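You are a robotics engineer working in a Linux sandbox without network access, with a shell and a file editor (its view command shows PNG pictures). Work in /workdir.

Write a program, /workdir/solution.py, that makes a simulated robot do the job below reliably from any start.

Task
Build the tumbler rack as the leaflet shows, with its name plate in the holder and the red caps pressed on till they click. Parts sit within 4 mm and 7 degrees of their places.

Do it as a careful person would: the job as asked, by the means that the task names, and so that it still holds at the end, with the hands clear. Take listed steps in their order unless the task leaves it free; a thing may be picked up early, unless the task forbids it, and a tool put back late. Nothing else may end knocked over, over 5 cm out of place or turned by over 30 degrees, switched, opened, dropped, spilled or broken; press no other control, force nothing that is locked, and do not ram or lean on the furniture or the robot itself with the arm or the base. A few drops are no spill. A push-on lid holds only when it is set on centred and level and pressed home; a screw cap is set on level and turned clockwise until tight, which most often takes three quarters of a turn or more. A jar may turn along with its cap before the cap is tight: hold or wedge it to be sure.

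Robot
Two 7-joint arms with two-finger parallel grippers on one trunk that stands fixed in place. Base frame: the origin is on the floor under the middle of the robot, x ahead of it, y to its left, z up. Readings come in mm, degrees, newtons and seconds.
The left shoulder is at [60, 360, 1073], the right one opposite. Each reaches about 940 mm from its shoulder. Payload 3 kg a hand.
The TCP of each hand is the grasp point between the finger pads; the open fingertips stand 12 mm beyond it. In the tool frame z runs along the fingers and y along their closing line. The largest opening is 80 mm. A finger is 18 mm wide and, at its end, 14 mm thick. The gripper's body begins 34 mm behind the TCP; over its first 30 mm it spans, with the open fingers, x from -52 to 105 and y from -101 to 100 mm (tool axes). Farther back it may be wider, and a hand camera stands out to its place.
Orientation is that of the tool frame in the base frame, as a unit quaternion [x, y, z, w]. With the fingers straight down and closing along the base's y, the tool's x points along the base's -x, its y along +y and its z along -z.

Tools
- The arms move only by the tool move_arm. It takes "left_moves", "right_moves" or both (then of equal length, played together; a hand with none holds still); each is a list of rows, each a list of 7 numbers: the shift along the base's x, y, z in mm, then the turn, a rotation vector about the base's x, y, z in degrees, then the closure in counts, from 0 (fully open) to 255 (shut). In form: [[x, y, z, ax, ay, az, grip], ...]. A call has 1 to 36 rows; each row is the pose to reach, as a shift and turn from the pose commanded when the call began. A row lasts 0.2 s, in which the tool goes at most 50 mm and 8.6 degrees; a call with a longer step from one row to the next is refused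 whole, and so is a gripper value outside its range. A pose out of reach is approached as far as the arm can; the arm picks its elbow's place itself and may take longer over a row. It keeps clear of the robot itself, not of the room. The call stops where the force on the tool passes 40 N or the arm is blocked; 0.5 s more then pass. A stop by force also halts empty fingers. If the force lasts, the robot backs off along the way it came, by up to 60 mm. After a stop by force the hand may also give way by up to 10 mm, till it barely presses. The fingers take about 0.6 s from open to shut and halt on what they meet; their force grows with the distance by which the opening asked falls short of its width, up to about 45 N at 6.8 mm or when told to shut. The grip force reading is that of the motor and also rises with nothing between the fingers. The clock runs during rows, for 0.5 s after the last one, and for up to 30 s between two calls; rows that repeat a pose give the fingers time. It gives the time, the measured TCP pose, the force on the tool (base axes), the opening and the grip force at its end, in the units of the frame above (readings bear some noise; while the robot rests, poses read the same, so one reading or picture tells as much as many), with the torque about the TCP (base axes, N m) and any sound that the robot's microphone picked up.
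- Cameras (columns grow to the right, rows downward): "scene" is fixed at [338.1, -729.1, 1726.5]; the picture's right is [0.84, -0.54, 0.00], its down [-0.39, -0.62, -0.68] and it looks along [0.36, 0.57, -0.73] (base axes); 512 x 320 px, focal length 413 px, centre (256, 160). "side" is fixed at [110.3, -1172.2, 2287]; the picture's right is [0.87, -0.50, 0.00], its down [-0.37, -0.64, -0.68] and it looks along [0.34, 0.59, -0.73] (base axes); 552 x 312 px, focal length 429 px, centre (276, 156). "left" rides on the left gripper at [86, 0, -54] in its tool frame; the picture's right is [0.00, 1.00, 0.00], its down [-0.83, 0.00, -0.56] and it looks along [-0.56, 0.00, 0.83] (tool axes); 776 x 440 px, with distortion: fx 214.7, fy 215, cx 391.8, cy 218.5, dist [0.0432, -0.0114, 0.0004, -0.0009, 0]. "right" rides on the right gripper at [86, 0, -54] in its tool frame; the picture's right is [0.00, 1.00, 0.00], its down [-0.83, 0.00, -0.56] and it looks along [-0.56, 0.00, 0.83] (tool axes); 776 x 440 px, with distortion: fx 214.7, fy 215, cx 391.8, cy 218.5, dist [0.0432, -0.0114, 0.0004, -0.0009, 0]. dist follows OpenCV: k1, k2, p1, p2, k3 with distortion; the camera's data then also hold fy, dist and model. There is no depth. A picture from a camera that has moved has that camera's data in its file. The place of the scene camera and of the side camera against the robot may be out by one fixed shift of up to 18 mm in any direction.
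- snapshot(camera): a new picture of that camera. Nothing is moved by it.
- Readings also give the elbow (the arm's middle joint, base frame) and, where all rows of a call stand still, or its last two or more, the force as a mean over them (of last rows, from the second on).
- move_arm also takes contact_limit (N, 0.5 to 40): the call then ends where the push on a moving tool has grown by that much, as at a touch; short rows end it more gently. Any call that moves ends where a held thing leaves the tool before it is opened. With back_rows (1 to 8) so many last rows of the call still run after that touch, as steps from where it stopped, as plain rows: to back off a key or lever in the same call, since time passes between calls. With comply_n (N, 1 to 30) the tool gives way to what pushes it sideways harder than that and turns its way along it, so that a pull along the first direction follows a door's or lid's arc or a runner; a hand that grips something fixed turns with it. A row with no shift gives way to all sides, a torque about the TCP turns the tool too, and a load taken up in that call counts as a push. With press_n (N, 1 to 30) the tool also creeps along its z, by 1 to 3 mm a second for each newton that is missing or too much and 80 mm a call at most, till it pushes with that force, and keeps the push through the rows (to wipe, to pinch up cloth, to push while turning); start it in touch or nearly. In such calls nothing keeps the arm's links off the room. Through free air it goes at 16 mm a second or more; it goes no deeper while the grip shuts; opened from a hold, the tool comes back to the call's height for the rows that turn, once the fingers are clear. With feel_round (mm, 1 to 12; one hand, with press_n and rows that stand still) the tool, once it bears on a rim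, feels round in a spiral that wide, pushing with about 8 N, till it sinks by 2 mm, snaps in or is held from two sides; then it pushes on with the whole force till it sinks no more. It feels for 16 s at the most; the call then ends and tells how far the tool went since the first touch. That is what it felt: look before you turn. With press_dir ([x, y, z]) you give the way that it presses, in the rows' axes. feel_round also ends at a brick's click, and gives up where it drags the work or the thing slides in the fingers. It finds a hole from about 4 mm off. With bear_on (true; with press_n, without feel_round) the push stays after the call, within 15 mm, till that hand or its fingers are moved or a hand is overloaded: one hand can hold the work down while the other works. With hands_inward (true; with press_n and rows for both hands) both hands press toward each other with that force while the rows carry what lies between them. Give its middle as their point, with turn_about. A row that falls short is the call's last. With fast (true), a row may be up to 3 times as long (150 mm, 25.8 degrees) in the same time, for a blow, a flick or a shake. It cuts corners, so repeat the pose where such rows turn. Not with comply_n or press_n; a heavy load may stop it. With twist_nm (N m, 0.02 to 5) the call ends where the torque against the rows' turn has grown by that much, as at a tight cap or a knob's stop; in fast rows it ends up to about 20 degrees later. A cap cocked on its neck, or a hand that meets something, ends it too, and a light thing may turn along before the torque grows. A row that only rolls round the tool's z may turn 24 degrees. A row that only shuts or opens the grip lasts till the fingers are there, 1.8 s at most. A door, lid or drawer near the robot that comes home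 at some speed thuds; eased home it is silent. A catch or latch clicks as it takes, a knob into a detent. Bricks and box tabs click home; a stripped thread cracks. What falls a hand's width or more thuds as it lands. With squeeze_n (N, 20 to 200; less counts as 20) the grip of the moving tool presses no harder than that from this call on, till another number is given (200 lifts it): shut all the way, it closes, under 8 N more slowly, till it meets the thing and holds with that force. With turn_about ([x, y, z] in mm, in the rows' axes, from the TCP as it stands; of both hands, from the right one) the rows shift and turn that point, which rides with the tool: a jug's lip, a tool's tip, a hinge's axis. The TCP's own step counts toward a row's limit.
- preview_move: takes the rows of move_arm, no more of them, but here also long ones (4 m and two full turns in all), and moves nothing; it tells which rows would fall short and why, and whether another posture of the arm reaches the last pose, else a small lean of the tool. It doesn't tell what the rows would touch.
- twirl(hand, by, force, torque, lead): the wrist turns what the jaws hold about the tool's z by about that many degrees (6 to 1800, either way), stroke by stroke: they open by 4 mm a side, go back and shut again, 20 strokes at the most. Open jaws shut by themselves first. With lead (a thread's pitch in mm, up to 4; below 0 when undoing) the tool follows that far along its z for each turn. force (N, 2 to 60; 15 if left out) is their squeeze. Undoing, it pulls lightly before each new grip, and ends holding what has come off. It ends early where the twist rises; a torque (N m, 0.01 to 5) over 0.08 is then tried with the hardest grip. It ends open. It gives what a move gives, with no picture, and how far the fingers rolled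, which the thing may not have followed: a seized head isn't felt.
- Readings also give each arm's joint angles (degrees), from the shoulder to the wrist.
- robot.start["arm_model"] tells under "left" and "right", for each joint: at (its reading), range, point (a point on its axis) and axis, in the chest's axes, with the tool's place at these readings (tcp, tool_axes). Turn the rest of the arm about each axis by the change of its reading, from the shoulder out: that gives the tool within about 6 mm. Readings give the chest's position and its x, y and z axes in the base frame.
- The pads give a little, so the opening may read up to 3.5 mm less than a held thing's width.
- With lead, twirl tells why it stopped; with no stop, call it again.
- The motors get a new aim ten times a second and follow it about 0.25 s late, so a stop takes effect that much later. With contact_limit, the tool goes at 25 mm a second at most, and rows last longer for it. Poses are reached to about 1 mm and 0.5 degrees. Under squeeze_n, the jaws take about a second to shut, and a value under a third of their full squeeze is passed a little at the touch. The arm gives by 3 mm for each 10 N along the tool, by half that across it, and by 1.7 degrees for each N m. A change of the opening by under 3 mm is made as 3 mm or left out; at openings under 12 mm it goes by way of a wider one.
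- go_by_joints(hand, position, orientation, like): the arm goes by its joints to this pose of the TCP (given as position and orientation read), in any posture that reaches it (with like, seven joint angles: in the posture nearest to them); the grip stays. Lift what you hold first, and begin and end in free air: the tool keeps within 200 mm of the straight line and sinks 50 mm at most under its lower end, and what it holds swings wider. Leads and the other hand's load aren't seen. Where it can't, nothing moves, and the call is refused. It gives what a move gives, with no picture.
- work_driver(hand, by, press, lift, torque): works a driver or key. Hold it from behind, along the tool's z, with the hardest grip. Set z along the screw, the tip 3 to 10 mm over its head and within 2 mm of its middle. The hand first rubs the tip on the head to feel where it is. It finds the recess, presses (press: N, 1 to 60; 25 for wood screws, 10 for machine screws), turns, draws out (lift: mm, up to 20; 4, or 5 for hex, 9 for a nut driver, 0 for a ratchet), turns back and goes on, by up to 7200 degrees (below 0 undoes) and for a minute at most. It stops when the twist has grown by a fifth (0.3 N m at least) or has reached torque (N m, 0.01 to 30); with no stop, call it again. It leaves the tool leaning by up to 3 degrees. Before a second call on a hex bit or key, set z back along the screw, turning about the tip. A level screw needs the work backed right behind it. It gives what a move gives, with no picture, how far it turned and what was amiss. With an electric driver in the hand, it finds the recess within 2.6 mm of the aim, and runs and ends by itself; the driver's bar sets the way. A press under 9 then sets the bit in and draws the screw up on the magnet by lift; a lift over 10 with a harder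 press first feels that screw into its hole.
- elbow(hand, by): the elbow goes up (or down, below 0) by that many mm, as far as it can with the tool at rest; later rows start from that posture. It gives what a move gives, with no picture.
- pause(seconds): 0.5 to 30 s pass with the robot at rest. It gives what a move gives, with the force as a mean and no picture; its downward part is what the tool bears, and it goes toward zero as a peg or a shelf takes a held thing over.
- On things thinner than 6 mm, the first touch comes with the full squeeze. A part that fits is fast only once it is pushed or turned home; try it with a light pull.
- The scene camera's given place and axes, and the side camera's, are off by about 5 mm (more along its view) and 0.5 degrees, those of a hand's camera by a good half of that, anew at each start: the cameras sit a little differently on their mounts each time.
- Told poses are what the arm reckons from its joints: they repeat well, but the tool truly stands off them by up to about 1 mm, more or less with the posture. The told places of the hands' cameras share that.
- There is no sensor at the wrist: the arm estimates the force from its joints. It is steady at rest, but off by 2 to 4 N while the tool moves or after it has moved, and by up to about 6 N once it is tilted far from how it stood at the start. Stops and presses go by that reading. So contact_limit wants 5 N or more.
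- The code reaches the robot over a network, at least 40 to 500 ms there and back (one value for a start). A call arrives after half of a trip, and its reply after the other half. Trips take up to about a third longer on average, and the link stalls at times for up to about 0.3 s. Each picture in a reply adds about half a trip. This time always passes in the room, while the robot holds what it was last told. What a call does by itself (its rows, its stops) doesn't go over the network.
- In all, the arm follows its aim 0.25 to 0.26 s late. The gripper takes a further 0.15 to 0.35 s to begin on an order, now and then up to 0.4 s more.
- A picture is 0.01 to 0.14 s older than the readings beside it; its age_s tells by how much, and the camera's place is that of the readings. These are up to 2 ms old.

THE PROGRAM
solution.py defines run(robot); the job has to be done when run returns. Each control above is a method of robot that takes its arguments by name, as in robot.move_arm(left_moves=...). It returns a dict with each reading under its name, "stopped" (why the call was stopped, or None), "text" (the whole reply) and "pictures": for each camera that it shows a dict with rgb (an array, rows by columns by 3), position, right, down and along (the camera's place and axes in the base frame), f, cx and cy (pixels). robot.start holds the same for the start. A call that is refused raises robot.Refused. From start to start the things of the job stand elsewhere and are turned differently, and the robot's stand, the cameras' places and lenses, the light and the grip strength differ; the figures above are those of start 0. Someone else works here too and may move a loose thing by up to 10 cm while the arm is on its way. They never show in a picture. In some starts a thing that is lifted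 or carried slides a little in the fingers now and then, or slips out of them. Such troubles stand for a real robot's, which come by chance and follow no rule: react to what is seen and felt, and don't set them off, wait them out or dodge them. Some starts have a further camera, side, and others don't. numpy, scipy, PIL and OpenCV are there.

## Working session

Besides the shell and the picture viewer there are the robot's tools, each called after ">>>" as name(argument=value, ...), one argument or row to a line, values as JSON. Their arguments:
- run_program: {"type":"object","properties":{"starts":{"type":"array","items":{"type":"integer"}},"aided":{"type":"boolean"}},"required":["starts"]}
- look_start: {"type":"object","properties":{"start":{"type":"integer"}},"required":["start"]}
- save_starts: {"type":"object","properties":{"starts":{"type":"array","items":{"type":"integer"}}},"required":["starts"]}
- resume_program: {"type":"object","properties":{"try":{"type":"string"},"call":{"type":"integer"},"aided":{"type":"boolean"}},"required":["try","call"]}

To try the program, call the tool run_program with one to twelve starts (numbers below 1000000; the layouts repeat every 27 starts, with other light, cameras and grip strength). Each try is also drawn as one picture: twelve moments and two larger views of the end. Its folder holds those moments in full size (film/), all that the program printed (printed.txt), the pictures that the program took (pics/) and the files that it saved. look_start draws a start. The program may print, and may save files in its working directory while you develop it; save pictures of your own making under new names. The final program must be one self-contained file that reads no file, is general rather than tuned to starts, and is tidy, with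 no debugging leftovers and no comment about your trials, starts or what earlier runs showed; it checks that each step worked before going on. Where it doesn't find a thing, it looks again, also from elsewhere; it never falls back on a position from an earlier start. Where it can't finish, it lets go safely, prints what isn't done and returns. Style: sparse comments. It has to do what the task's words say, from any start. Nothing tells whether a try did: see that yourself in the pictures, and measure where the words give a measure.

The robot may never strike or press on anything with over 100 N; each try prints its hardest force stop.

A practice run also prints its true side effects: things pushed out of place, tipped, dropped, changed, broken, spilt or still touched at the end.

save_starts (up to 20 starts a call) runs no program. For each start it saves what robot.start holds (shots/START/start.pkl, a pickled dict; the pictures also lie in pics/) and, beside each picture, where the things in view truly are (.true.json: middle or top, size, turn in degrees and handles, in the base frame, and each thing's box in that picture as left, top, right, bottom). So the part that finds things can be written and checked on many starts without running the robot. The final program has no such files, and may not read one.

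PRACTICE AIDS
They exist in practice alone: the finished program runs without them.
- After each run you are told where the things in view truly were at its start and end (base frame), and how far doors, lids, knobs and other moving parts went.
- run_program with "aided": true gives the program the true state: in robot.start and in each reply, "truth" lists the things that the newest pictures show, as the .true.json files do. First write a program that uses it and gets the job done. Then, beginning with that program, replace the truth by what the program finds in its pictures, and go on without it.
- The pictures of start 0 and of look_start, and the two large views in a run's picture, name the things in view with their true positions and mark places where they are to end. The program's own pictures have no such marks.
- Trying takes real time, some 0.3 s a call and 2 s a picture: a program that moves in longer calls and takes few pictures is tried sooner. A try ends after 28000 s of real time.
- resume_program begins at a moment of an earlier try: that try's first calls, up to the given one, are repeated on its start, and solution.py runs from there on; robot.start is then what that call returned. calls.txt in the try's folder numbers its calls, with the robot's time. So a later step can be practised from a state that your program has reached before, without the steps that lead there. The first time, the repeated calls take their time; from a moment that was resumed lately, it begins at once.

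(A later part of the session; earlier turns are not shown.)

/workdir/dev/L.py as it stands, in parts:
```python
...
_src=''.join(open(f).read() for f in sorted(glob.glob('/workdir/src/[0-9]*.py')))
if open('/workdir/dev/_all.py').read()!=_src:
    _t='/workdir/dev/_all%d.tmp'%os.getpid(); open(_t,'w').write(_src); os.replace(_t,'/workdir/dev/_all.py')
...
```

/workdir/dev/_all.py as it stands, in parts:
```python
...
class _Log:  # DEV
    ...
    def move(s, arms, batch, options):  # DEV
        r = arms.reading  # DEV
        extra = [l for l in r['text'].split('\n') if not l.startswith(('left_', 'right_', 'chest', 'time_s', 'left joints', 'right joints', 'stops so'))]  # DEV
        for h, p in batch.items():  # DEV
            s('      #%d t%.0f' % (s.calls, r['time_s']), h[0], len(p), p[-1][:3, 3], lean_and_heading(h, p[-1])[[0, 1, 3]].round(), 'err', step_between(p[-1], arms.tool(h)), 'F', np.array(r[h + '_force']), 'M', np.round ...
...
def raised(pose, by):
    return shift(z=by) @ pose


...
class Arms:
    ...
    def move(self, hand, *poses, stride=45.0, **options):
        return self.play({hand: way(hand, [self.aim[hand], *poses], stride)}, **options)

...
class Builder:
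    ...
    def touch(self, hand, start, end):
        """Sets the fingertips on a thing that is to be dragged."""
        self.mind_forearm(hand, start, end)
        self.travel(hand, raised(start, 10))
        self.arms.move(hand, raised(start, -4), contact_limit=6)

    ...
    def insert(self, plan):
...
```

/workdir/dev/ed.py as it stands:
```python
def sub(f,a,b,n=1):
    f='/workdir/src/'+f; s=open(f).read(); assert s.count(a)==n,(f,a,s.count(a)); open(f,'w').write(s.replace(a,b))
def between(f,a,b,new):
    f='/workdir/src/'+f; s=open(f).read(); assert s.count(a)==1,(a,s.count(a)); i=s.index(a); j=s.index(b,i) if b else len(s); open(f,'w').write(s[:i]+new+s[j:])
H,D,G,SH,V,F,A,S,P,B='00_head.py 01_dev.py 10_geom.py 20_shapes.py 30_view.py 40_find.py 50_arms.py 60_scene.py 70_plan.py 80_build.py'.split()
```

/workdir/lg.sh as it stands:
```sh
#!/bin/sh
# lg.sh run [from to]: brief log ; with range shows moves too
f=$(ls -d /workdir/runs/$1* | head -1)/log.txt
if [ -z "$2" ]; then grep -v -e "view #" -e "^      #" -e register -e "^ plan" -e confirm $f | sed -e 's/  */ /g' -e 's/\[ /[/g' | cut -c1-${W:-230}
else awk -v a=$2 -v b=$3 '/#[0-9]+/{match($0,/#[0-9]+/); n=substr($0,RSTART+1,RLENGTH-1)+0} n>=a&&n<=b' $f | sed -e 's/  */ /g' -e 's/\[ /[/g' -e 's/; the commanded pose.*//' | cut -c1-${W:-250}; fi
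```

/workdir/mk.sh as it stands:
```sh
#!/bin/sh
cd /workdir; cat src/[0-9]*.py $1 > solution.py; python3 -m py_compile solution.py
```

```bash
cd /workdir && for d in runs/039*; do grep -A7 OFFSET $d/log.txt | grep -e lowered -e pressed -e feel | sed -e 's/  */ /g' -e 's/.*press_dir[^}]*}//' -e 's/the right tool went since the first touch/FEEL/' | cut -c1-60 | tr '\n' ' '; echo; done; W=260 ./lg.sh 039_start1273 | grep -B8 -A12 "SETBACK no way"; grep -i "stopped" runs/039_start1302/log.txt | sed 's/  */ /g' | cut -c1-400
```

```text
 lowered [ 0.5 -0.2 8.4 -0.2 -0.1 0. ]  FEEL: [0.4, -0.4, -7.4] | heard: snap | stopped in row 8 (r  pressed [ 0.4 -0.5 0.8 -0.4 0.4 -0.3] True  lowered [-0.1 -0.4 8. 0.2 -0. 0. ]  FEEL: [-3.1, 2.1, -8.2] | heard: snap | stopped in row 8 (r  pressed [-2.8 1.5 -1.9 -1.3 -0.7 -0.1] True 
 lowered [ 0.5 0.9 8.7 0.3 -0.2 0.3]  FEEL: [0.7, 3.1, -8.9] | heard: snap | stopped in row 8 (ri  pressed [ 1.8 4.1 -0.2 0.3 -0.3 0.3] True  lowered [ 0.4 0.1 8.4 0.2 -0.2 -0. ]  FEEL: [0.4, -0.8, -7.9] | heard: snap | stopped in row 8 (r  pressed [ 1.3 -0.9 -0.8 0.3 0.3 -0.4] True 
 lowered [ 0.1 1.3 8.3 0.3 -0.1 0.2]  FEEL: [0.7, 0.4, -8.0] | heard: snap | stopped in row 8 (ri  pressed [ 1.2 2.1 -0.1 0.4 0. 0. ] True  lowered [ 0.5 0.2 7.8 -0.1 -0. 0.2]  FEEL: [-1.3, -0.3, -6.4] | stopped in row 8 (right hand): i  pressed [ 0.5 0. 1.3 1.3 -2.8 0.5] False 
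 lowered [ 0.5 -0.2 8.9 0.1 -0.4 0.4]  FEEL: [2.0, 4.6, -9.5] | heard: snap | stopped in row 8 (ri  pressed [ 2.5 4.4 -0.8 0.3 -0.7 0.4] True  lowered [ 0.2 1.2 8.9 0. -0.3 -0.2]  FEEL: [2.8, -0.5, -11.6] | heard: snap | stopped in row 8 (  pressed [ 3.7 -0.2 -2.7 -0.8 -0.6 -0.5] True 
 lowered [ 1. -1.1 1. -0.2 -0.2 -0.2]  pressed [ 1.3 -0.5 -0.9 0.1 -0.6 0.2] True 
 lowered [ 1.1 -0.3 9.1 0.3 -0.4 0.3]  FEEL: [2.7, -5.2, 1.3]  pressed [ 3.6 -5.5 10.2 0.4 -0.5 0.3] False  lowered [ 0.6 0.7 9.1 0.4 -0.1 0.1]  FEEL: [-0.4, -5.1, 0.9]  pressed [ 0.1 -4.5 9.7 0.5 -0.4 0.1] False 
 lowered [ 0.6 0.4 0.4 0.2 0. -0.2]  pressed [ 2.5 1.6 -1.3 0.7 -0.7 -0.1] True  lowered [ 0.2 1.8 -0.5 -0.2 -0.2 -0.2]  pressed [ 1.8 2.7 -2.7 -0.2 -0.4 -0.3] True 
 lowered [ 1.2 -0.1 9.2 0.3 0.1 0.1]  FEEL: [-0.3, 3.4, -9.1] | heard: snap | stopped in row 8 (r  pressed [0.7 3.4 0.1 0.6 0. 0.2] True  lowered [ 0.6 0. 8.5 0. -0.5 0.2]  FEEL: [3.8, 0.5, -9.4] | heard: snap | stopped in row 8 (ri  pressed [ 4.8 0.6 -0.9 0.3 -0.8 0.1] True 
 lowered [ 0.1 -0.1 9.7 0. -0.4 0.1]  FEEL: [5.0, -2.4, 1.1]  pressed [ 5.5 -2.6 10.4 0.2 -0.5 0.1] False 

 lowered [-0.1 1.4 2. 0.2 -0.1 0.4]  pressed [ 2.3 2.6 0. 0.7 -0.4 0.4] True  lowered [ 0.3 0.1 6.3 -0.1 0.2 -0.2]  pressed [-0.1 1.6 -1.4 -0.2 0.2 -0.3] True 
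 lowered [ 0. -0. 1.4 0. -0.2 -0.2]  pressed [ 1.8 -0.6 -0.3 -0.4 -0.3 -0.4] True  lowered [-0.1 0.2 10. -0.1 -0.1 -0.1]  FEEL: [-3.0, -4.2, 1.3]  pressed [-2.7 -4. 11.3 -0.1 -0.2 -0. ] False 
PLAN post cap right 206.60 from [929. -297.3 748.4] yaw -13.7 tilt 0.1 to [582. -66.9 844. ] yaw 16.2 tilt 0.0 seat grasp [-3.4 -0.9 16.6] (34, 52) [1. -28. 0. 1.] [15. -24. 0. 31.] 6.75 292.99
 still 0.23 slid 0.67
 held 0.67 [67.] 28 [-1.9 0.1 -0.6 0.3 0.9 0.6] [1.3 0.5 0.5 0.6 1.8 0.8] [-0. 0. -0.]
 OFFSET
 lowered [0.5 0.2 7.8 -0.1 -0. 0.2]
 pressed [0.5 0. 1.3 1.3 -2.8 0.5] False
 still 0.34 slid 0.79
 held 0.79 [86.5 75.9] 39 [-1.3 -0.1 -5.2 0.3 -25.1 0.6] [0.8 0.3 0.3 0.7 1.1 0.8] [0. 0. -0. -0. 0. 0.]
SETBACK no way is found to bring the next post cap to its place 
MARK 418 1382 s real
 mat left 0.86 153 0.87 [0.2 -1.7 -0. 0. -0. 0. ]
 mat right 0.88 642 0.88 [-0.5 -0.6 0.2 -0. -0. -0. ]
 found post cap [684.4 -303.2 748.8] yaw 1.7 tilt 0.0 0.90 113 0.99 0 []
PLAN post cap right 201.34 from [684.4 -303.2 748.8] yaw 1.7 tilt 0.0 to [583.7 -66.8 844. ] yaw 1.2 tilt 0.0 seat grasp [0. 0. 13.8] (34, 52) [-0. 0. 0. 62.] [0. -0. 0. 61.] 170.46 207.06
 still 0.81 slid 0.81
 held 0.81 [66.5 89.9] 43 [-0. -0. -0.3 0.1 -1.6 0. ] [0.6 0.3 0.4 0.7 1. 0.8] [-0. -0. -0. 0. -0. 0.]
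 lowered [0.8 0.5 1.5 -0.1 -0. 0.2]
 pressed [1.5 1.2 -2.2 0.1 -0.4 0.1] True
 #16 t48 l 1 [742.5 -23.5 772. ] [-0. -0. -0.] err [ 0.1 0.5 4.8 0.2 -0.1 -0.1] F [ 0.5 -0.8 1.9] M [0.18, 0.03, -0.04] gap 67.80 q [30 68 -1 53 1 58 29] {'contact_limit': 6} stopped in row 1 (left hand): the force on the tool changed by as much as was asked; the commanded pose now lies on the row's line, as far along as the tool got
 #24 t57 l 1 [670.6 -4.8 772. ] [ 0. -0. 0.] err [ 0.3 -0. 4.8 0. -0.1 -0. ] F [ 1.4 -0.2 2.6] M [0.32, 0.35, -0.14] gap 67.80 q [31 52 0 85 0 44 31] {'contact_limit': 6} stopped in row 1 (left hand): the force on the tool passed its limit at 40 N (the readings are from after the stop); the commanded pose is now the measured one
 #47 t84 r 2 [559.7 -2.8 784.9] [-0. 1. 0.] err [ 0.6 0.1 3.4 -0.3 -0.1 -0.1] F [-0.7 -1.5 5. ] M [0.09, -0.04, 0.12] gap 59.50 q [ 14 40 22 110 -24 36 51] {'contact_limit': 10} stopped in row 2 (right hand): the force on the tool changed by as much as was asked; the commanded pose now lies on the row's line, as far along as the tool got
 #104 t164 r 2 [581.5 115.3 825. ] [40. 1. 90.] err [0.1 0.6 3.5 0.1 0.2 0.1] F [-2.3 -1.9 5. ] M [-0.2, -0.15, 0.12] gap 27.80 q [ -6 57 48 106 -7 12 -64] {'contact_limit': 10} stopped in row 2 (right hand): the force on the tool changed by as much as was asked; the commanded pose now lies on the row's line, as far along as the tool got
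 #122 t187 r 2 [ 583.2 -121.4 834.6] [ 29. -28. 46.] err [ 0.2 0.4 2.9 -0.2 -0.2 0.1] F [-1.5 1.3 2.6] M [-0.2, -0.01, 0.14] gap 38.70 q [-18 37 37 140 -7 -24 -32] {'contact_limit': 10} stopped in row 2 (right hand): the force on the tool changed by as much as was asked; the commanded pose now lies on the row's line, as far along as the tool got
 #344 t520 r 2 [ 820.2 -121.5 855.5] [ 4. -7. 30.] err [ 0.4 -0.2 11.9 0.1 -0.4 0.4] F [-3.1 -1.1 4.7] M [0.1, -0.3, 0.14] gap 33.00 q [ 34 59 -28 64 32 54 -27] {'contact_limit': 10} stopped in row 2 (right hand): the force on the tool changed by as much as was asked; the commanded pose now lies on the row's line, as far along as the tool got
 #345 t530 r 8 [ 820.6 -121.7 867.4] [ 4. -8. 30.] err [ 1.9 4.5 -9.7 0.2 -0.3 0. ] F [-4.3 -0.7 5.1] M [-0.01, -0.16, 0.06] gap 33.00 q [ 34 60 -27 63 31 53 -26] {'press_n': 30.0, 'press_dir': [0, 0, -1], 'feel_round': 5} the right tool went since the first touch: [2.0, 4.6, -9.5] | heard: snap | stopped in row 8 (right hand): it sank and bears again, or is held from two sides; the commanded pose
 #380 t576 r 2 [ 580.8 -119.9 857.3] [ 8. -27. 15.] err [ 0.1 1.2 11.9 0. -0.3 -0.2] F [-3. 0. 3.2] M [0.1, -0.16, 0.31] gap 32.60 q [ 45 22 -13 136 37 -7 -19] {'contact_limit': 10} stopped in row 2 (right hand): the force on the tool changed by as much as was asked; the commanded pose now lies on the row's line, as far along as the tool got
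 #381 t584 r 8 [ 580.9 -118.7 869.2] [ 8. -28. 15.] err [ 3.4 -1.2 -11.6 -0.8 -0.3 -0.4] F [-2.2 0.9 4.1] M [-0.05, -0.09, 0.22] gap 32.60 q [ 45 24 -13 136 37 -8 -18] {'press_n': 30.0, 'press_dir': [0, 0, -1], 'feel_round': 5} the right tool went since the first touch: [2.8, -0.5, -11.6] | heard: snap | stopped in row 8 (right hand): it sank and bears again, or is held from two sides; the command
```

```bash
cd /workdir && sed -i '/OFFSET/d' src/80_build.py && W=330 ./lg.sh 039_start1302 13 30; grep -c "passed its limit" runs/03[4-9]*/log.txt | grep -v ":0"
```

```text
 #13 t44 l 10 [742.5 -23.5 886.1] [-0. -0. -0.] err [-0.1 -0.1 0.1 -0.2 0.2 -0.1] F [0.3 -0.8 0.3] M gap 67.80 q [30 57 -1 56 1 66 29] 
 view #14 left
 register left 0.84 0.62 642 [0.1 -0.1 0.9 -0. 0.1 -0.1]
 #15 t46 l 4 [742.5 -23.5 786. ] [-0. -0. -0.] err [0.1 0.3 0.2 -0.2 0.2 -0.1] F [1.5 -0.7 -0.7] M gap 67.80 q [30 67 -1 54 1 59 29] 
 #16 t48 l 1 [742.5 -23.5 772. ] [-0. -0. -0.] err [0.1 0.5 4.8 0.2 -0.1 -0.1] F [0.5 -0.8 1.9] M [0.18, 0.03, -0.04] gap 67.80 q [30 68 -1 53 1 58 29] {'contact_limit': 6} stopped in row 1 (left hand): the force on the tool changed by as much as was asked
 view #17 left
 register left 0.79 0.62 411 [0.3 -0. 0.7 0. 0. -0. ]
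 #18 t51 l 14 [653.9 0.9 776.8] [0. -0. 0.] err [2.4 -1.7 0. 0. -0.2 -0. ] F [5.4 -1. 10.2] M [0.46, 0.06, -0.39] gap 67.80 q [32 49 -1 90 1 41 31] {'press_n': 10, 'press_dir': [0, 0, -1]} 
 #19 t52 l 3 [656.3 -0.8 893.4] [-0. -0. -0.] err [-2.7 0.7 -6.4 -0.1 0.5 0.1] F [1.1 -0.9 -0.8] M gap 67.80 q [32 37 0 92 1 51 31] 
 view #20 left
 register left 0.83 0.62 648 [13.2 -4.8 1.6 -0.1 0.1 0.4]
floor off [-13.2 4.8 0. 0. 0. -0.4]
 #21 t54 l 3 [670.3 -5.1 886. ] [0. -0. 0.] err [-0.1 0.1 0.7 0.1 -0.1 0. ] F [0.6 0.5 -0.6] M gap 67.80 q [32 40 -1 87 0 53 31] 
 view #22 left
 register left 0.84 0.62 644 [0.4 0.3 1.3 0. 0. -0.1]
 #23 t56 l 4 [670.6 -4.8 786. ] [0. -0. 0.] err [0.5 -0.1 0.4 0. -0.1 -0. ] F [0.8 -0.6 0.6] M gap 67.80 q [31 50 0 85 0 44 31] 
 #24 t57 l 1 [670.6 -4.8 772. ] [0. -0. 0.] err [0.3 -0. 4.8 0. -0.1 -0. ] F [1.4 -0.2 2.6] M [0.32, 0.35, -0.14] gap 67.80 q [31 52 0 85 0 44 31] {'contact_limit': 6} stopped in row 1 (left hand): the force on the tool passed its limit at 40 N (the readings are from after the stop)
 view #25 left
 register left 0.78 0.62 409 [-0. 0.1 0.7 -0.1 0. -0.1]
 #26 t58 l 3 [654. 1.1 776.8] [0. -0. 0.] err [2.3 -0.9 0.2 -0. -0.3 0.3] F [5.5 -1.3 9. ] M [0.42, 0.12, -0.02] gap 67.80 q [32 49 -1 90 0 41 31] {'press_n': 10, 'press_dir': [0, 0, -1]} 
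 #27 t60 l 3 [656.3 0.2 893.6] [0. -0. 0.] err [-2.4 1.2 -5.4 0.2 0.2 -0.5] F [1.4 0.1 -0.7] M gap 67.80 q [32 37 0 92 0 51 31] 
 view #28 left
 register left 0.85 0.62 656 [4.9 -2.3 1.3 0.1 0.1 0.2]
floor off [-4.9 2.3 0. 0. 0. -0.2]
MARK 28 177 s real
PLAN name plate right 202.79 from [685. -335.2 748.4] yaw 89.9 tilt 0.0 to [559.3 -2.7 746. ] yaw 90.2 tilt 0.0 seat grasp [0. 0. 42.] (60, 76) [-0. 0. 0. -0.] [0. -0. 0. 0.] 176.38 187.59
 #29 t64 l 15 [540. 430. 1010.] [0. -0. 0.] err [0.4 -0.3 0.3 -0.3 0. 0.3] F [1.2 -1. 1. ] M gap 67.80 q [7 -6 -15 135 -2 51 -7] 
runs/035_start449/log.txt:1
runs/035_start537/log.txt:1
runs/039_start1302/log.txt:1
```

```bash
cd /workdir && python3 - <<'E'
import sys; sys.path.insert(0,'/workdir/dev')
from ed import *
sub(B,"self.arms.move(hand, raised(start, -4), contact_limit=6)","self.arms.move(hand, raised(start, -4), stride=2.5, contact_limit=6)")
E
python3 final.py && ./mk.sh && cp -r src /tmp/src_v12 && python3 -c "
print([2000+27*k*3+(l-2000)%27 for k,l in enumerate((22,24,26,16,5,8,21,10,2,15,19,23))])"
```

```text
2235 lines; longest 124 ; over 125: 0
[2020, 2103, 2186, 2257, 2327, 2411, 2505, 2575, 2648, 2742, 2827, 2912]
```

>>> run_program(
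  starts=[2020,2103,2186,2257,2327,2411,2505,2575,2648,2742,2827,2912],
)

```text
start 2020: the program ran to its end; ended at 661 s after 377 calls; force stops 0; side effects: none; picture: runs/040_start2020/film.png
truly, at the start (base frame, mm): rack floor middle [723.0, -39.0, 752.0], turned -93.0 degrees; corner post middle [865.0, -242.0, 803.0], turned -90.0 degrees; corner post middle [865.0, -304.0, 803.0], turned -90.0 degrees; corner post middle [944.0, -462.0, 793.0], turned -64.0 degrees; corner post middle [947.0, -359.0, 793.0], turned 141.0 degrees; rack wall middle [766.0, 397.0, 788.0], turned 3.0 degrees; rack wall middle [768.0, 366.0, 788.0], turned 3.0 degrees; rack wall middle [770.0, 336.0, 788.0], turned 3.0 degrees; rack wall middle [771.0, 305.0, 788.0], turned 3.0 degrees; lower divider middle [773.0, 274.0, 787.0], turned 3.0 degrees; upper divider middle [776.0, 212.0, 787.0], turned 3.0 degrees; lower divider middle [775.0, 243.0, 787.0], turned 3.0 degrees; upper divider middle [778.0, 181.0, 787.0], turned 3.0 degrees; name plate middle [685.0, -335.0, 773.0], turned -90.0 degrees; post cap middle [771.0, -254.0, 755.0], turned 87.0 degrees; post cap middle [791.0, -489.0, 747.0], turned 92.0 degrees
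truly, at the end (base frame, mm): rack floor middle [691.0, -1.0, 752.0], turned -92.0 degrees; corner post middle [811.0, -125.0, 800.0], turned -92.0 degrees; corner post middle [821.0, 111.0, 800.0], turned -92.0 degrees; corner post middle [575.0, -114.0, 800.0], turned -2.0 degrees; corner post middle [586.0, 121.0, 800.0], turned 177.0 degrees; rack wall middle [694.0, -120.0, 804.0], turned -3.0 degrees; rack wall middle [816.0, -7.0, 804.0], turned -92.0 degrees; rack wall middle [704.0, 117.0, 804.0], turned -2.0 degrees; rack wall middle [580.0, 4.0, 804.0], turned -92.0 degrees; lower divider middle [738.0, -3.0, 803.0], turned -93.0 degrees; upper divider middle [697.0, -41.0, 803.0], turned -2.0 degrees; lower divider middle [660.0, 0.0, 803.0], turned -93.0 degrees; upper divider middle [701.0, 38.0, 803.0], turned -3.0 degrees; name plate middle [557.0, 4.0, 771.0], turned -93.0 degrees; post cap middle [811.0, -125.0, 852.0], turned 86.0 degrees; post cap middle [586.0, 121.0, 852.0], turned 174.0 degrees
The rack is built.

start 2103: the program ran to its end; ended at 956 s after 330 calls; force stops 0; side effects: gr post1 on the floor; picture: runs/040_start2103/film.png
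truly, at the start (base frame, mm): rack floor middle [775.0, 25.0, 752.0], turned -90.0 degrees; corner post middle [824.0, -163.0, 801.0], turned 60.0 degrees; corner post middle [923.0, -384.0, 801.0], turned -100.0 degrees; corner post middle [914.0, -442.0, 793.0], turned 57.0 degrees; corner post middle [865.0, -378.0, 803.0], turned -90.0 degrees; rack wall middle [787.0, 447.0, 788.0], turned -5.0 degrees; rack wall middle [785.0, 416.0, 788.0], turned -5.0 degrees; rack wall middle [782.0, 385.0, 788.0], turned -5.0 degrees; rack wall middle [780.0, 354.0, 788.0], turned -5.0 degrees; lower divider middle [777.0, 323.0, 787.0], turned -5.0 degrees; upper divider middle [772.0, 261.0, 787.0], turned -5.0 degrees; lower divider middle [775.0, 292.0, 787.0], turned -5.0 degrees; upper divider middle [770.0, 230.0, 787.0], turned -5.0 degrees; name plate middle [685.0, -285.0, 773.0], turned -90.0 degrees; post cap middle [783.0, -226.0, 755.0], turned 73.0 degrees; post cap middle [921.0, -304.0, 755.0], turned 41.0 degrees
truly, at the end (base frame, mm): rack floor middle [692.0, 2.0, 752.0], turned -88.0 degrees; corner post middle [821.0, -111.0, 800.0], turned 2.0 degrees; corner post middle [423.0, -77.0, 14.0], turned 108.0 degrees; corner post middle [577.0, 116.0, 800.0], turned 93.0 degrees; corner post middle [813.0, 124.0, 800.0], turned -88.0 degrees; rack wall middle [787.0, 447.0, 788.0], turned -5.0 degrees; rack wall middle [785.0, 416.0, 788.0], turned -5.0 degrees; rack wall middle [782.0, 385.0, 788.0], turned -5.0 degrees; rack wall middle [780.0, 354.0, 788.0], turned -5.0 degrees; lower divider middle [777.0, 323.0, 787.0], turned -5.0 degrees; upper divider middle [772.0, 261.0, 787.0], turned -5.0 degrees; lower divider middle [775.0,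 292.0, 787.0], turned -5.0 degrees; upper divider middle [770.0, 230.0, 787.0], turned -5.0 degrees; name plate middle [557.0, -3.0, 771.0], turned -88.0 degrees; post cap middle [783.0, -226.0, 755.0], turned 73.0 degrees; post cap middle [921.0, -304.0, 755.0], turned 41.0 degrees
Setback: an arm was stopped.
Setback: no way is found to bring the next corner post to its place.
Setback: no way is found to bring the next corner post to its place.
Setback: no way is found to bring the next corner post to its place.
Setback: no way is found to bring the next corner post to its place.
Setback: no way is found to bring the next corner post to its place.
Setback: no way is found to bring the next corner post to its place.
Giving up: too many tries have failed.
Not fitted: 1 x corner post, 4 x rack wall, 2 x lower divider, 2 x upper divider, 4 x post cap

start 2186: the program ran to its end; ended at 605 s after 374 calls; force stops 0; side effects: none; picture: runs/040_start2186/film.png
truly, at the start (base frame, mm): rack floor middle [775.0, 25.0, 752.0], turned -90.0 degrees; corner post middle [865.0, -192.0, 803.0], turned -90.0 degrees; corner post middle [958.0, -359.0, 793.0], turned -76.0 degrees; corner post middle [865.0, -316.0, 803.0], turned -90.0 degrees; corner post middle [803.0, -322.0, 801.0], turned 126.0 degrees; rack wall middle [781.0, 450.0, 788.0], turned -4.0 degrees; rack wall middle [779.0, 419.0, 788.0], turned -4.0 degrees; rack wall middle [777.0, 388.0, 788.0], turned -4.0 degrees; rack wall middle [775.0, 357.0, 788.0], turned -4.0 degrees; lower divider middle [773.0, 326.0, 787.0], turned -4.0 degrees; upper divider middle [769.0, 264.0, 787.0], turned -4.0 degrees; lower divider middle [771.0, 295.0, 787.0], turned -4.0 degrees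; upper divider middle [767.0, 233.0, 787.0], turned -4.0 degrees; name plate middle [685.0, -285.0, 773.0], turned -90.0 degrees; post cap middle [800.0, -169.0, 755.0], turned -72.0 degrees; post cap middle [775.0, -254.0, 755.0], turned -90.0 degrees
truly, at the end (base frame, mm): rack floor middle [692.0, 0.0, 752.0], turned -92.0 degrees; corner post middle [586.0, 123.0, 800.0], turned -92.0 degrees; corner post middle [577.0, -114.0, 800.0], turned -2.0 degrees; corner post middle [812.0, -123.0, 800.0], turned -94.0 degrees; corner post middle [822.0, 113.0, 800.0], turned 178.0 degrees; rack wall middle [581.0, 4.0, 804.0], turned -92.0 degrees; rack wall middle [704.0, 117.0, 804.0], turned -2.0 degrees; rack wall middle [695.0, -118.0, 804.0], turned -2.0 degrees; rack wall middle [817.0, -4.0, 804.0], turned -92.0 degrees; lower divider middle [738.0, -2.0, 803.0], turned -92.0 degrees; upper divider middle [698.0, -40.0, 803.0], turned -2.0 degrees; lower divider middle [660.0, 1.0, 803.0], turned -92.0 degrees; upper divider middle [701.0, 39.0, 803.0], turned -2.0 degrees; name plate middle [557.0, 5.0, 771.0], turned -92.0 degrees; post cap middle [577.0, -114.0, 852.0], turned -80.0 degrees; post cap middle [812.0, -123.0, 852.0], turned -99.0 degrees
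The rack is built.

start 2257: the program ran to its end; ended at 647 s after 373 calls; force stops 0; side effects: none; picture: runs/040_start2257/film.png
truly, at the start (base frame, mm): rack floor middle [771.0, 23.0, 752.0], turned -90.0 degrees; corner post middle [897.0, -439.0, 793.0], turned -80.0 degrees; corner post middle [788.0, -308.0, 801.0], turned -30.0 degrees; corner post middle [954.0, -358.0, 793.0], turned 89.0 degrees; corner post middle [865.0, -378.0, 803.0], turned -90.0 degrees; rack wall middle [775.0, 443.0, 788.0], turned 0.0 degrees; rack wall middle [775.0, 412.0, 788.0], turned 0.0 degrees; rack wall middle [775.0, 381.0, 788.0], turned 0.0 degrees; rack wall middle [775.0, 350.0, 788.0], turned 0.0 degrees; lower divider middle [775.0, 319.0, 787.0], turned 0.0 degrees; upper divider middle [775.0, 257.0, 787.0], turned 0.0 degrees; lower divider middle [775.0, 288.0, 787.0], turned 0.0 degrees; upper divider middle [775.0, 226.0, 787.0], turned 0.0 degrees; name plate middle [685.0, -285.0, 773.0], turned -90.0 degrees; post cap middle [765.0, -428.0, 752.0], turned -85.0 degrees; post cap middle [836.0, -437.0, 747.0], turned 65.0 degrees
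truly, at the end (base frame, mm): rack floor middle [689.0, 2.0, 752.0], turned -89.0 degrees; corner post middle [577.0, 119.0, 800.0], turned -90.0 degrees; corner post middle [813.0, 122.0, 800.0], turned 1.0 degrees; corner post middle [579.0, -117.0, 800.0], turned -179.0 degrees; corner post middle [816.0, -114.0, 800.0], turned -89.0 degrees; rack wall middle [815.0, 4.0, 804.0], turned -89.0 degrees; rack wall middle [578.0, 1.0, 804.0], turned -89.0 degrees; rack wall middle [695.0, 120.0, 804.0], turned 1.0 degrees; rack wall middle [699.0, -116.0, 804.0], turned 1.0 degrees; lower divider middle [736.0, 2.0, 803.0], turned -89.0 degrees; upper divider middle [697.0, -37.0, 803.0], turned 1.0 degrees; lower divider middle [657.0, 1.0, 803.0], turned -89.0 degrees; upper divider middle [696.0, 41.0, 803.0], turned 1.0 degrees; name plate middle [554.0, 1.0, 771.0], turned -90.0 degrees; post cap middle [813.0, 122.0, 852.0], turned -13.0 degrees; post cap middle [579.0, -117.0, 852.0], turned 60.0 degrees
The rack is built.

start 2327: the program ran to its end; ended at 767 s after 410 calls; force stops 0; side effects: none; picture: runs/040_start2327/film.png
truly, at the start (base frame, mm): rack floor middle [775.0, -25.0, 752.0], turned -90.0 degrees; corner post middle [826.0, -220.0, 801.0], turned -4.0 degrees; corner post middle [816.0, -479.0, 793.0], turned -59.0 degrees; corner post middle [955.0, -463.0, 793.0], turned 86.0 degrees; corner post middle [773.0, -426.0, 801.0], turned -92.0 degrees; rack wall middle [779.0, 402.0, 788.0], turned 1.0 degrees; rack wall middle [779.0, 371.0, 788.0], turned 1.0 degrees; rack wall middle [780.0, 340.0, 788.0], turned 1.0 degrees; rack wall middle [781.0, 309.0, 788.0], turned 1.0 degrees; lower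 divider middle [781.0, 278.0, 787.0], turned 1.0 degrees; upper divider middle [782.0, 216.0, 787.0], turned 1.0 degrees; lower divider middle [782.0, 247.0, 787.0], turned 1.0 degrees; upper divider middle [783.0, 185.0, 787.0], turned 1.0 degrees; name plate middle [685.0, -335.0, 773.0], turned -90.0 degrees; post cap middle [824.0, -281.0, 755.0], turned 85.0 degrees; post cap middle [774.0, -369.0, 755.0], turned 159.0 degrees
truly, at the end (base frame, mm): rack floor middle [693.0, -1.0, 752.0], turned -90.0 degrees; corner post middle [819.0, -119.0, 800.0], turned -1.0 degrees; corner post middle [582.0, 117.0, 800.0], turned -89.0 degrees; corner post middle [583.0, -119.0, 800.0], turned 179.0 degrees; corner post middle [818.0, 118.0, 800.0], turned -90.0 degrees; rack wall middle [582.0, -2.0, 804.0], turned -90.0 degrees; rack wall middle [701.0, 118.0, 804.0], turned 0.0 degrees; rack wall middle [819.0, 0.0, 804.0], turned -89.0 degrees; rack wall middle [701.0, -119.0, 804.0], turned 0.0 degrees; lower divider middle [740.0, -1.0, 803.0], turned -90.0 degrees; upper divider middle [700.0, -40.0, 803.0], turned 0.0 degrees; lower divider middle [662.0, -1.0, 803.0], turned -90.0 degrees; upper divider middle [701.0, 38.0, 803.0], turned 0.0 degrees; name plate middle [558.0, -1.0, 771.0], turned -90.0 degrees; post cap middle [819.0, -119.0, 852.0], turned 81.0 degrees; post cap middle [818.0, 118.0, 852.0], turned -155.0 degrees
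Setback: no way is found to bring the next post cap to its place.
The rack is built.

start 2411: the program ran to its end; ended at 565 s after 377 calls; force stops 0; side effects: none; picture: runs/040_start2411/film.png
truly, at the start (base frame, mm): rack floor middle [775.0, -41.0, 752.0], turned -86.0 degrees; corner post middle [865.0, -242.0, 803.0], turned -90.0 degrees; corner post middle [907.0, -494.0, 793.0], turned 97.0 degrees; corner post middle [820.0, -421.0, 801.0], turned -89.0 degrees; corner post middle [784.0, -482.0, 793.0], turned -115.0 degrees; rack wall middle [765.0, 409.0, 788.0], turned 0.0 degrees; rack wall middle [765.0, 378.0, 788.0], turned 0.0 degrees; rack wall middle [765.0, 347.0, 788.0], turned 0.0 degrees; rack wall middle [765.0, 316.0, 788.0], turned 0.0 degrees; lower divider middle [765.0, 285.0, 787.0], turned 0.0 degrees; upper divider middle [764.0, 223.0, 787.0], turned 0.0 degrees; lower divider middle [764.0, 254.0, 787.0], turned 0.0 degrees; upper divider middle [764.0, 192.0, 787.0], turned 0.0 degrees; name plate middle [685.0, -335.0, 773.0], turned -90.0 degrees; post cap middle [775.0, -242.0, 755.0], turned -90.0 degrees; post cap middle [775.0, -304.0, 755.0], turned -90.0 degrees
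truly, at the end (base frame, mm): rack floor middle [693.0, 0.0, 752.0], turned -92.0 degrees; corner post middle [822.0, 114.0, 800.0], turned -92.0 degrees; corner post middle [579.0, -115.0, 800.0], turned 179.0 degrees; corner post middle [815.0, -122.0, 800.0], turned -91.0 degrees; corner post middle [585.0, 121.0, 800.0], turned -91.0 degrees; rack wall middle [582.0, 3.0, 804.0], turned -92.0 degrees; rack wall middle [705.0, 118.0, 804.0], turned -2.0 degrees; rack wall middle [696.0, -118.0, 804.0], turned -2.0 degrees; rack wall middle [818.0, -4.0, 804.0], turned -92.0 degrees; lower divider middle [739.0, -1.0, 803.0], turned -92.0 degrees; upper divider middle [699.0, -40.0, 803.0], turned -1.0 degrees; lower divider middle [661.0, 1.0, 803.0], turned -92.0 degrees; upper divider middle [701.0, 39.0, 803.0], turned -1.0 degrees; name plate middle [558.0, 3.0, 771.0], turned -92.0 degrees; post cap middle [815.0, -122.0, 852.0], turned -98.0 degrees; post cap middle [822.0, 114.0, 852.0], turned -162.0 degrees
The rack is built.

start 2505: the program ran to its end; ended at 769 s after 402 calls; force stops 0; side effects: none; picture: runs/040_start2505/film.png
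truly, at the start (base frame, mm): rack floor middle [730.0, 4.0, 752.0], turned 87.0 degrees; corner post middle [937.0, -327.0, 793.0], turned 76.0 degrees; corner post middle [865.0, -254.0, 803.0], turned -90.0 degrees; corner post middle [773.0, -275.0, 801.0], turned 150.0 degrees; corner post middle [853.0, -429.0, 793.0], turned -71.0 degrees; rack wall middle [795.0, 457.0, 788.0], turned -7.0 degrees; rack wall middle [791.0, 426.0, 788.0], turned -7.0 degrees; rack wall middle [788.0, 396.0, 788.0], turned -7.0 degrees; rack wall middle [784.0, 365.0, 788.0], turned -7.0 degrees; lower divider middle [780.0, 334.0, 787.0], turned -7.0 degrees; upper divider middle [772.0, 273.0, 787.0], turned -7.0 degrees; lower divider middle [776.0, 303.0, 787.0], turned -7.0 degrees; upper divider middle [768.0, 242.0, 787.0], turned -7.0 degrees; name plate middle [685.0, -285.0, 773.0], turned -90.0 degrees; post cap middle [809.0, -200.0, 755.0], turned -32.0 degrees; post cap middle [762.0, -422.0, 753.0], turned -20.0 degrees
truly, at the end (base frame, mm): rack floor middle [682.0, 1.0, 752.0], turned 90.0 degrees; corner post middle [557.0, -117.0, 800.0], turned -179.0 degrees; corner post middle [793.0, -116.0, 800.0], turned -90.0 degrees; corner post middle [792.0, 120.0, 800.0], turned 90.0 degrees; corner post middle [555.0, 118.0, 800.0], turned -89.0 degrees; rack wall middle [792.0, 2.0, 804.0], turned -90.0 degrees; rack wall middle [675.0, 119.0, 804.0], turned 0.0 degrees; rack wall middle [675.0, -117.0, 804.0], turned 0.0 degrees; rack wall middle [557.0, 0.0, 804.0], turned -90.0 degrees; lower divider middle [714.0, 1.0, 803.0], turned -90.0 degrees; upper divider middle [674.0, -39.0, 803.0], turned 0.0 degrees; lower divider middle [636.0, 0.0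, 803.0], turned -90.0 degrees; upper divider middle [675.0, 40.0, 803.0], turned 0.0 degrees; name plate middle [816.0, 2.0, 771.0], turned -90.0 degrees; post cap middle [555.0, 118.0, 852.0], turned -29.0 degrees; post cap middle [793.0, -116.0, 852.0], turned -20.0 degrees
The rack is built.

start 2575: the program ran to its end; ended at 757 s after 430 calls; force stops 0; side effects: none; picture: runs/040_start2575/film.png
truly, at the start (base frame, mm): rack floor middle [771.0, -8.0, 752.0], turned -97.0 degrees; corner post middle [791.0, -264.0, 801.0], turned -74.0 degrees; corner post middle [788.0, -433.0, 801.0], turned 22.0 degrees; corner post middle [873.0, -480.0, 793.0], turned 17.0 degrees; corner post middle [865.0, -428.0, 803.0], turned -90.0 degrees; rack wall middle [775.0, 409.0, 788.0], turned -3.0 degrees; rack wall middle [774.0, 378.0, 788.0], turned -3.0 degrees; rack wall middle [772.0, 347.0, 788.0], turned -3.0 degrees; rack wall middle [771.0, 316.0, 788.0], turned -3.0 degrees; lower divider middle [769.0, 285.0, 787.0], turned -3.0 degrees; upper divider middle [767.0, 223.0, 787.0], turned -3.0 degrees; lower divider middle [768.0, 254.0, 787.0], turned -3.0 degrees; upper divider middle [765.0, 192.0, 787.0], turned -3.0 degrees; name plate middle [685.0, -335.0, 773.0], turned -90.0 degrees; post cap middle [765.0, -211.0, 755.0], turned -75.0 degrees; post cap middle [763.0, -316.0, 755.0], turned -69.0 degrees
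truly, at the end (base frame, mm): rack floor middle [688.0, -1.0, 752.0], turned -90.0 degrees; corner post middle [813.0, 117.0, 800.0], turned -90.0 degrees; corner post middle [814.0, -119.0, 800.0], turned -1.0 degrees; corner post middle [578.0, -120.0, 800.0], turned 90.0 degrees; corner post middle [577.0, 116.0, 800.0], turned 0.0 degrees; rack wall middle [577.0, -2.0, 804.0], turned -90.0 degrees; rack wall middle [696.0, 117.0, 804.0], turned 0.0 degrees; rack wall middle [813.0, 0.0, 804.0], turned -90.0 degrees; rack wall middle [695.0, -120.0, 804.0], turned 0.0 degrees; lower divider middle [656.0, -2.0, 803.0], turned -90.0 degrees; upper divider middle [695.0, -41.0, 803.0], turned 0.0 degrees; lower divider middle [735.0, -1.0, 803.0], turned -90.0 degrees; upper divider middle [695.0, 38.0, 803.0], turned 0.0 degrees; name plate middle [553.0, -2.0, 771.0], turned -90.0 degrees; post cap middle [814.0, -119.0, 852.0], turned -74.0 degrees; post cap middle [813.0, 117.0, 852.0], turned -23.0 degrees
Setback: no way is found to bring the next post cap to its place.
The rack is built.

start 2648: the program ran to its end; ended at 586 s after 374 calls; force stops 0; side effects: none; picture: runs/040_start2648/film.png
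truly, at the start (base frame, mm): rack floor middle [776.0, 39.0, 752.0], turned -92.0 degrees; corner post middle [865.0, -192.0, 803.0], turned -90.0 degrees; corner post middle [943.0, -341.0, 793.0], turned 19.0 degrees; corner post middle [936.0, -420.0, 793.0], turned -22.0 degrees; corner post middle [790.0, -445.0, 793.0], turned -80.0 degrees; rack wall middle [793.0, 451.0, 788.0], turned -5.0 degrees; rack wall middle [790.0, 420.0, 788.0], turned -5.0 degrees; rack wall middle [787.0, 389.0, 788.0], turned -5.0 degrees; rack wall middle [785.0, 358.0, 788.0], turned -5.0 degrees; lower divider middle [782.0, 327.0, 787.0], turned -5.0 degrees; upper divider middle [777.0, 265.0, 787.0], turned -5.0 degrees; lower divider middle [779.0, 296.0, 787.0], turned -5.0 degrees; upper divider middle [774.0, 234.0, 787.0], turned -5.0 degrees; name plate middle [685.0, -285.0, 773.0], turned -90.0 degrees; post cap middle [762.0, -194.0, 755.0], turned 39.0 degrees; post cap middle [830.0, -289.0, 755.0], turned 33.0 degrees
truly, at the end (base frame, mm): rack floor middle [695.0, 5.0, 752.0], turned -89.0 degrees; corner post middle [819.0, 125.0, 800.0], turned -89.0 degrees; corner post middle [583.0, 122.0, 800.0], turned 90.0 degrees; corner post middle [586.0, -114.0, 800.0], turned 91.0 degrees; corner post middle [822.0, -111.0, 800.0], turned -90.0 degrees; rack wall middle [821.0, 6.0, 804.0], turned -89.0 degrees; rack wall middle [702.0, 124.0, 804.0], turned 0.0 degrees; rack wall middle [704.0, -113.0, 804.0], turned 1.0 degrees; rack wall middle [585.0, 5.0, 804.0], turned -89.0 degrees; lower divider middle [663.0, 5.0, 803.0], turned -89.0 degrees; upper divider middle [703.0, -34.0, 803.0], turned 0.0 degrees; lower divider middle [742.0, 5.0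, 803.0], turned -89.0 degrees; upper divider middle [702.0, 45.0, 803.0], turned 1.0 degrees; name plate middle [560.0, 3.0, 771.0], turned -89.0 degrees; post cap middle [822.0, -111.0, 852.0], turned 26.0 degrees; post cap middle [583.0, 122.0, 852.0], turned 32.0 degrees
The rack is built.

start 2742: the program ran to its end; ended at 663 s after 374 calls; force stops 0; side effects: none; picture: runs/040_start2742/film.png
truly, at the start (base frame, mm): rack floor middle [776.0, 31.0, 752.0], turned -87.0 degrees; corner post middle [865.0, -192.0, 803.0], turned -90.0 degrees; corner post middle [804.0, -431.0, 793.0], turned 63.0 degrees; corner post middle [780.0, -370.0, 801.0], turned 136.0 degrees; corner post middle [940.0, -363.0, 793.0], turned 158.0 degrees; rack wall middle [777.0, 452.0, 788.0], turned -4.0 degrees; rack wall middle [775.0, 422.0, 788.0], turned -4.0 degrees; rack wall middle [773.0, 391.0, 788.0], turned -4.0 degrees; rack wall middle [770.0, 360.0, 788.0], turned -4.0 degrees; lower divider middle [768.0, 329.0, 787.0], turned -4.0 degrees; upper divider middle [763.0, 267.0, 787.0], turned -4.0 degrees; lower divider middle [766.0, 298.0, 787.0], turned -4.0 degrees; upper divider middle [761.0, 236.0, 787.0], turned -4.0 degrees; name plate middle [685.0, -285.0, 773.0], turned -90.0 degrees; post cap middle [766.0, -173.0, 755.0], turned 135.0 degrees; post cap middle [775.0, -254.0, 755.0], turned -90.0 degrees
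truly, at the end (base frame, mm): rack floor middle [695.0, 3.0, 752.0], turned -88.0 degrees; corner post middle [816.0, 126.0, 800.0], turned -87.0 degrees; corner post middle [580.0, 118.0, 800.0], turned 92.0 degrees; corner post middle [825.0, -110.0, 800.0], turned -178.0 degrees; corner post middle [588.0, -119.0, 800.0], turned -88.0 degrees; rack wall middle [821.0, 8.0, 804.0], turned -88.0 degrees; rack wall middle [706.0, -115.0, 804.0], turned 2.0 degrees; rack wall middle [584.0, -1.0, 804.0], turned -88.0 degrees; rack wall middle [699.0, 122.0, 804.0], turned 2.0 degrees; lower divider middle [663.0, 2.0, 803.0], turned -88.0 degrees; upper divider middle [703.0, -37.0, 803.0], turned 2.0 degrees; lower divider middle [741.0, 5.0, 803.0], turned -88.0 degrees; upper divider middle [701.0, 43.0, 803.0], turned 2.0 degrees; name plate middle [560.0, -1.0, 771.0], turned -89.0 degrees; post cap middle [580.0, 118.0, 852.0], turned 131.0 degrees; post cap middle [825.0, -110.0, 852.0], turned -92.0 degrees
The rack is built.

start 2827: the program ran to its end; ended at 813 s after 453 calls; force stops 1, the hardest at 40 N; side effects: none; picture: runs/040_start2827/film.png
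truly, at the start (base frame, mm): rack floor middle [776.0, 87.0, 752.0], turned -79.0 degrees; corner post middle [932.0, -281.0, 801.0], turned -13.0 degrees; corner post middle [849.0, -386.0, 793.0], turned 75.0 degrees; corner post middle [837.0, -204.0, 801.0], turned 173.0 degrees; corner post middle [876.0, -335.0, 803.0], turned -91.0 degrees; rack wall middle [768.0, 513.0, 788.0], turned 0.0 degrees; rack wall middle [768.0, 482.0, 788.0], turned 0.0 degrees; rack wall middle [768.0, 451.0, 788.0], turned 0.0 degrees; rack wall middle [768.0, 420.0, 788.0], turned 0.0 degrees; lower divider middle [767.0, 389.0, 787.0], turned 0.0 degrees; upper divider middle [767.0, 327.0, 787.0], turned 0.0 degrees; lower divider middle [767.0, 358.0, 787.0], turned 0.0 degrees; upper divider middle [766.0, 296.0, 787.0], turned 0.0 degrees; name plate middle [698.0, -238.0, 773.0], turned -91.0 degrees; post cap middle [929.0, -365.0, 755.0], turned -71.0 degrees; post cap middle [788.0, -209.0, 755.0], turned -91.0 degrees
truly, at the end (base frame, mm): rack floor middle [688.0, 52.0, 752.0], turned -85.0 degrees; corner post middle [589.0, -75.0, 800.0], turned 5.0 degrees; corner post middle [823.0, -54.0, 800.0], turned 7.0 degrees; corner post middle [802.0, 182.0, 800.0], turned -175.0 degrees; corner post middle [567.0, 160.0, 800.0], turned -85.0 degrees; rack wall middle [685.0, 170.0, 804.0], turned 5.0 degrees; rack wall middle [577.0, 43.0, 804.0], turned -85.0 degrees; rack wall middle [706.0, -64.0, 804.0], turned 5.0 degrees; rack wall middle [813.0, 65.0, 804.0], turned -85.0 degrees; lower divider middle [656.0, 50.0, 803.0], turned -85.0 degrees; upper divider middle [692.0, 92.0, 803.0], turned 5.0 degrees; lower divider middle [734.0, 57.0, 803.0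], turned -85.0 degrees; upper divider middle [699.0, 14.0, 803.0], turned 6.0 degrees; name plate middle [554.0, 40.0, 771.0], turned -85.0 degrees; post cap middle [589.0, -75.0, 852.0], turned -79.0 degrees; post cap middle [802.0, 182.0, 852.0], turned -87.0 degrees
Setback: the rack floor is no longer where it was.
The rack is built.

start 2912: the program ran to its end; ended at 584 s after 388 calls; force stops 0; side effects: none; picture: runs/040_start2912/film.png
truly, at the start (base frame, mm): rack floor middle [776.0, -77.0, 752.0], turned -84.0 degrees; corner post middle [865.0, -292.0, 803.0], turned -90.0 degrees; corner post middle [865.0, -354.0, 803.0], turned -90.0 degrees; corner post middle [920.0, -526.0, 793.0], turned 155.0 degrees; corner post middle [801.0, -536.0, 793.0], turned 136.0 degrees; rack wall middle [781.0, 341.0, 788.0], turned 0.0 degrees; rack wall middle [781.0, 310.0, 788.0], turned 0.0 degrees; rack wall middle [781.0, 279.0, 788.0], turned 0.0 degrees; rack wall middle [781.0, 248.0, 788.0], turned 0.0 degrees; lower divider middle [781.0, 217.0, 787.0], turned 0.0 degrees; upper divider middle [781.0, 155.0, 787.0], turned 0.0 degrees; lower divider middle [781.0, 186.0, 787.0], turned 0.0 degrees; upper divider middle [781.0, 124.0, 787.0], turned 0.0 degrees; name plate middle [685.0, -385.0, 773.0], turned -90.0 degrees; post cap middle [775.0, -292.0, 755.0], turned -90.0 degrees; post cap middle [933.0, -439.0, 753.0], turned 132.0 degrees
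truly, at the end (base frame, mm): rack floor middle [689.0, -46.0, 752.0], turned -90.0 degrees; corner post middle [578.0, -164.0, 800.0], turned -90.0 degrees; corner post middle [579.0, 72.0, 800.0], turned -91.0 degrees; corner post middle [814.0, -165.0, 800.0], turned 180.0 degrees; corner post middle [814.0, 71.0, 800.0], turned 180.0 degrees; rack wall middle [814.0, -46.0, 804.0], turned -90.0 degrees; rack wall middle [697.0, 72.0, 804.0], turned 0.0 degrees; rack wall middle [696.0, -164.0, 804.0], turned 0.0 degrees; rack wall middle [578.0, -45.0, 804.0], turned -90.0 degrees; lower divider middle [736.0, -45.0, 803.0], turned -90.0 degrees; upper divider middle [696.0, -85.0, 803.0], turned 0.0 degrees; lower divider middle [657.0, -45.0, 803.0], turned -90.0 degrees; upper divider middle [696.0, -6.0, 803.0], turned 0.0 degrees; name plate middle [554.0, -45.0, 771.0], turned -90.0 degrees; post cap middle [814.0, -165.0, 852.0], turned -91.0 degrees; post cap middle [578.0, -164.0, 852.0], turned -153.0 degrees
The rack is built.
```

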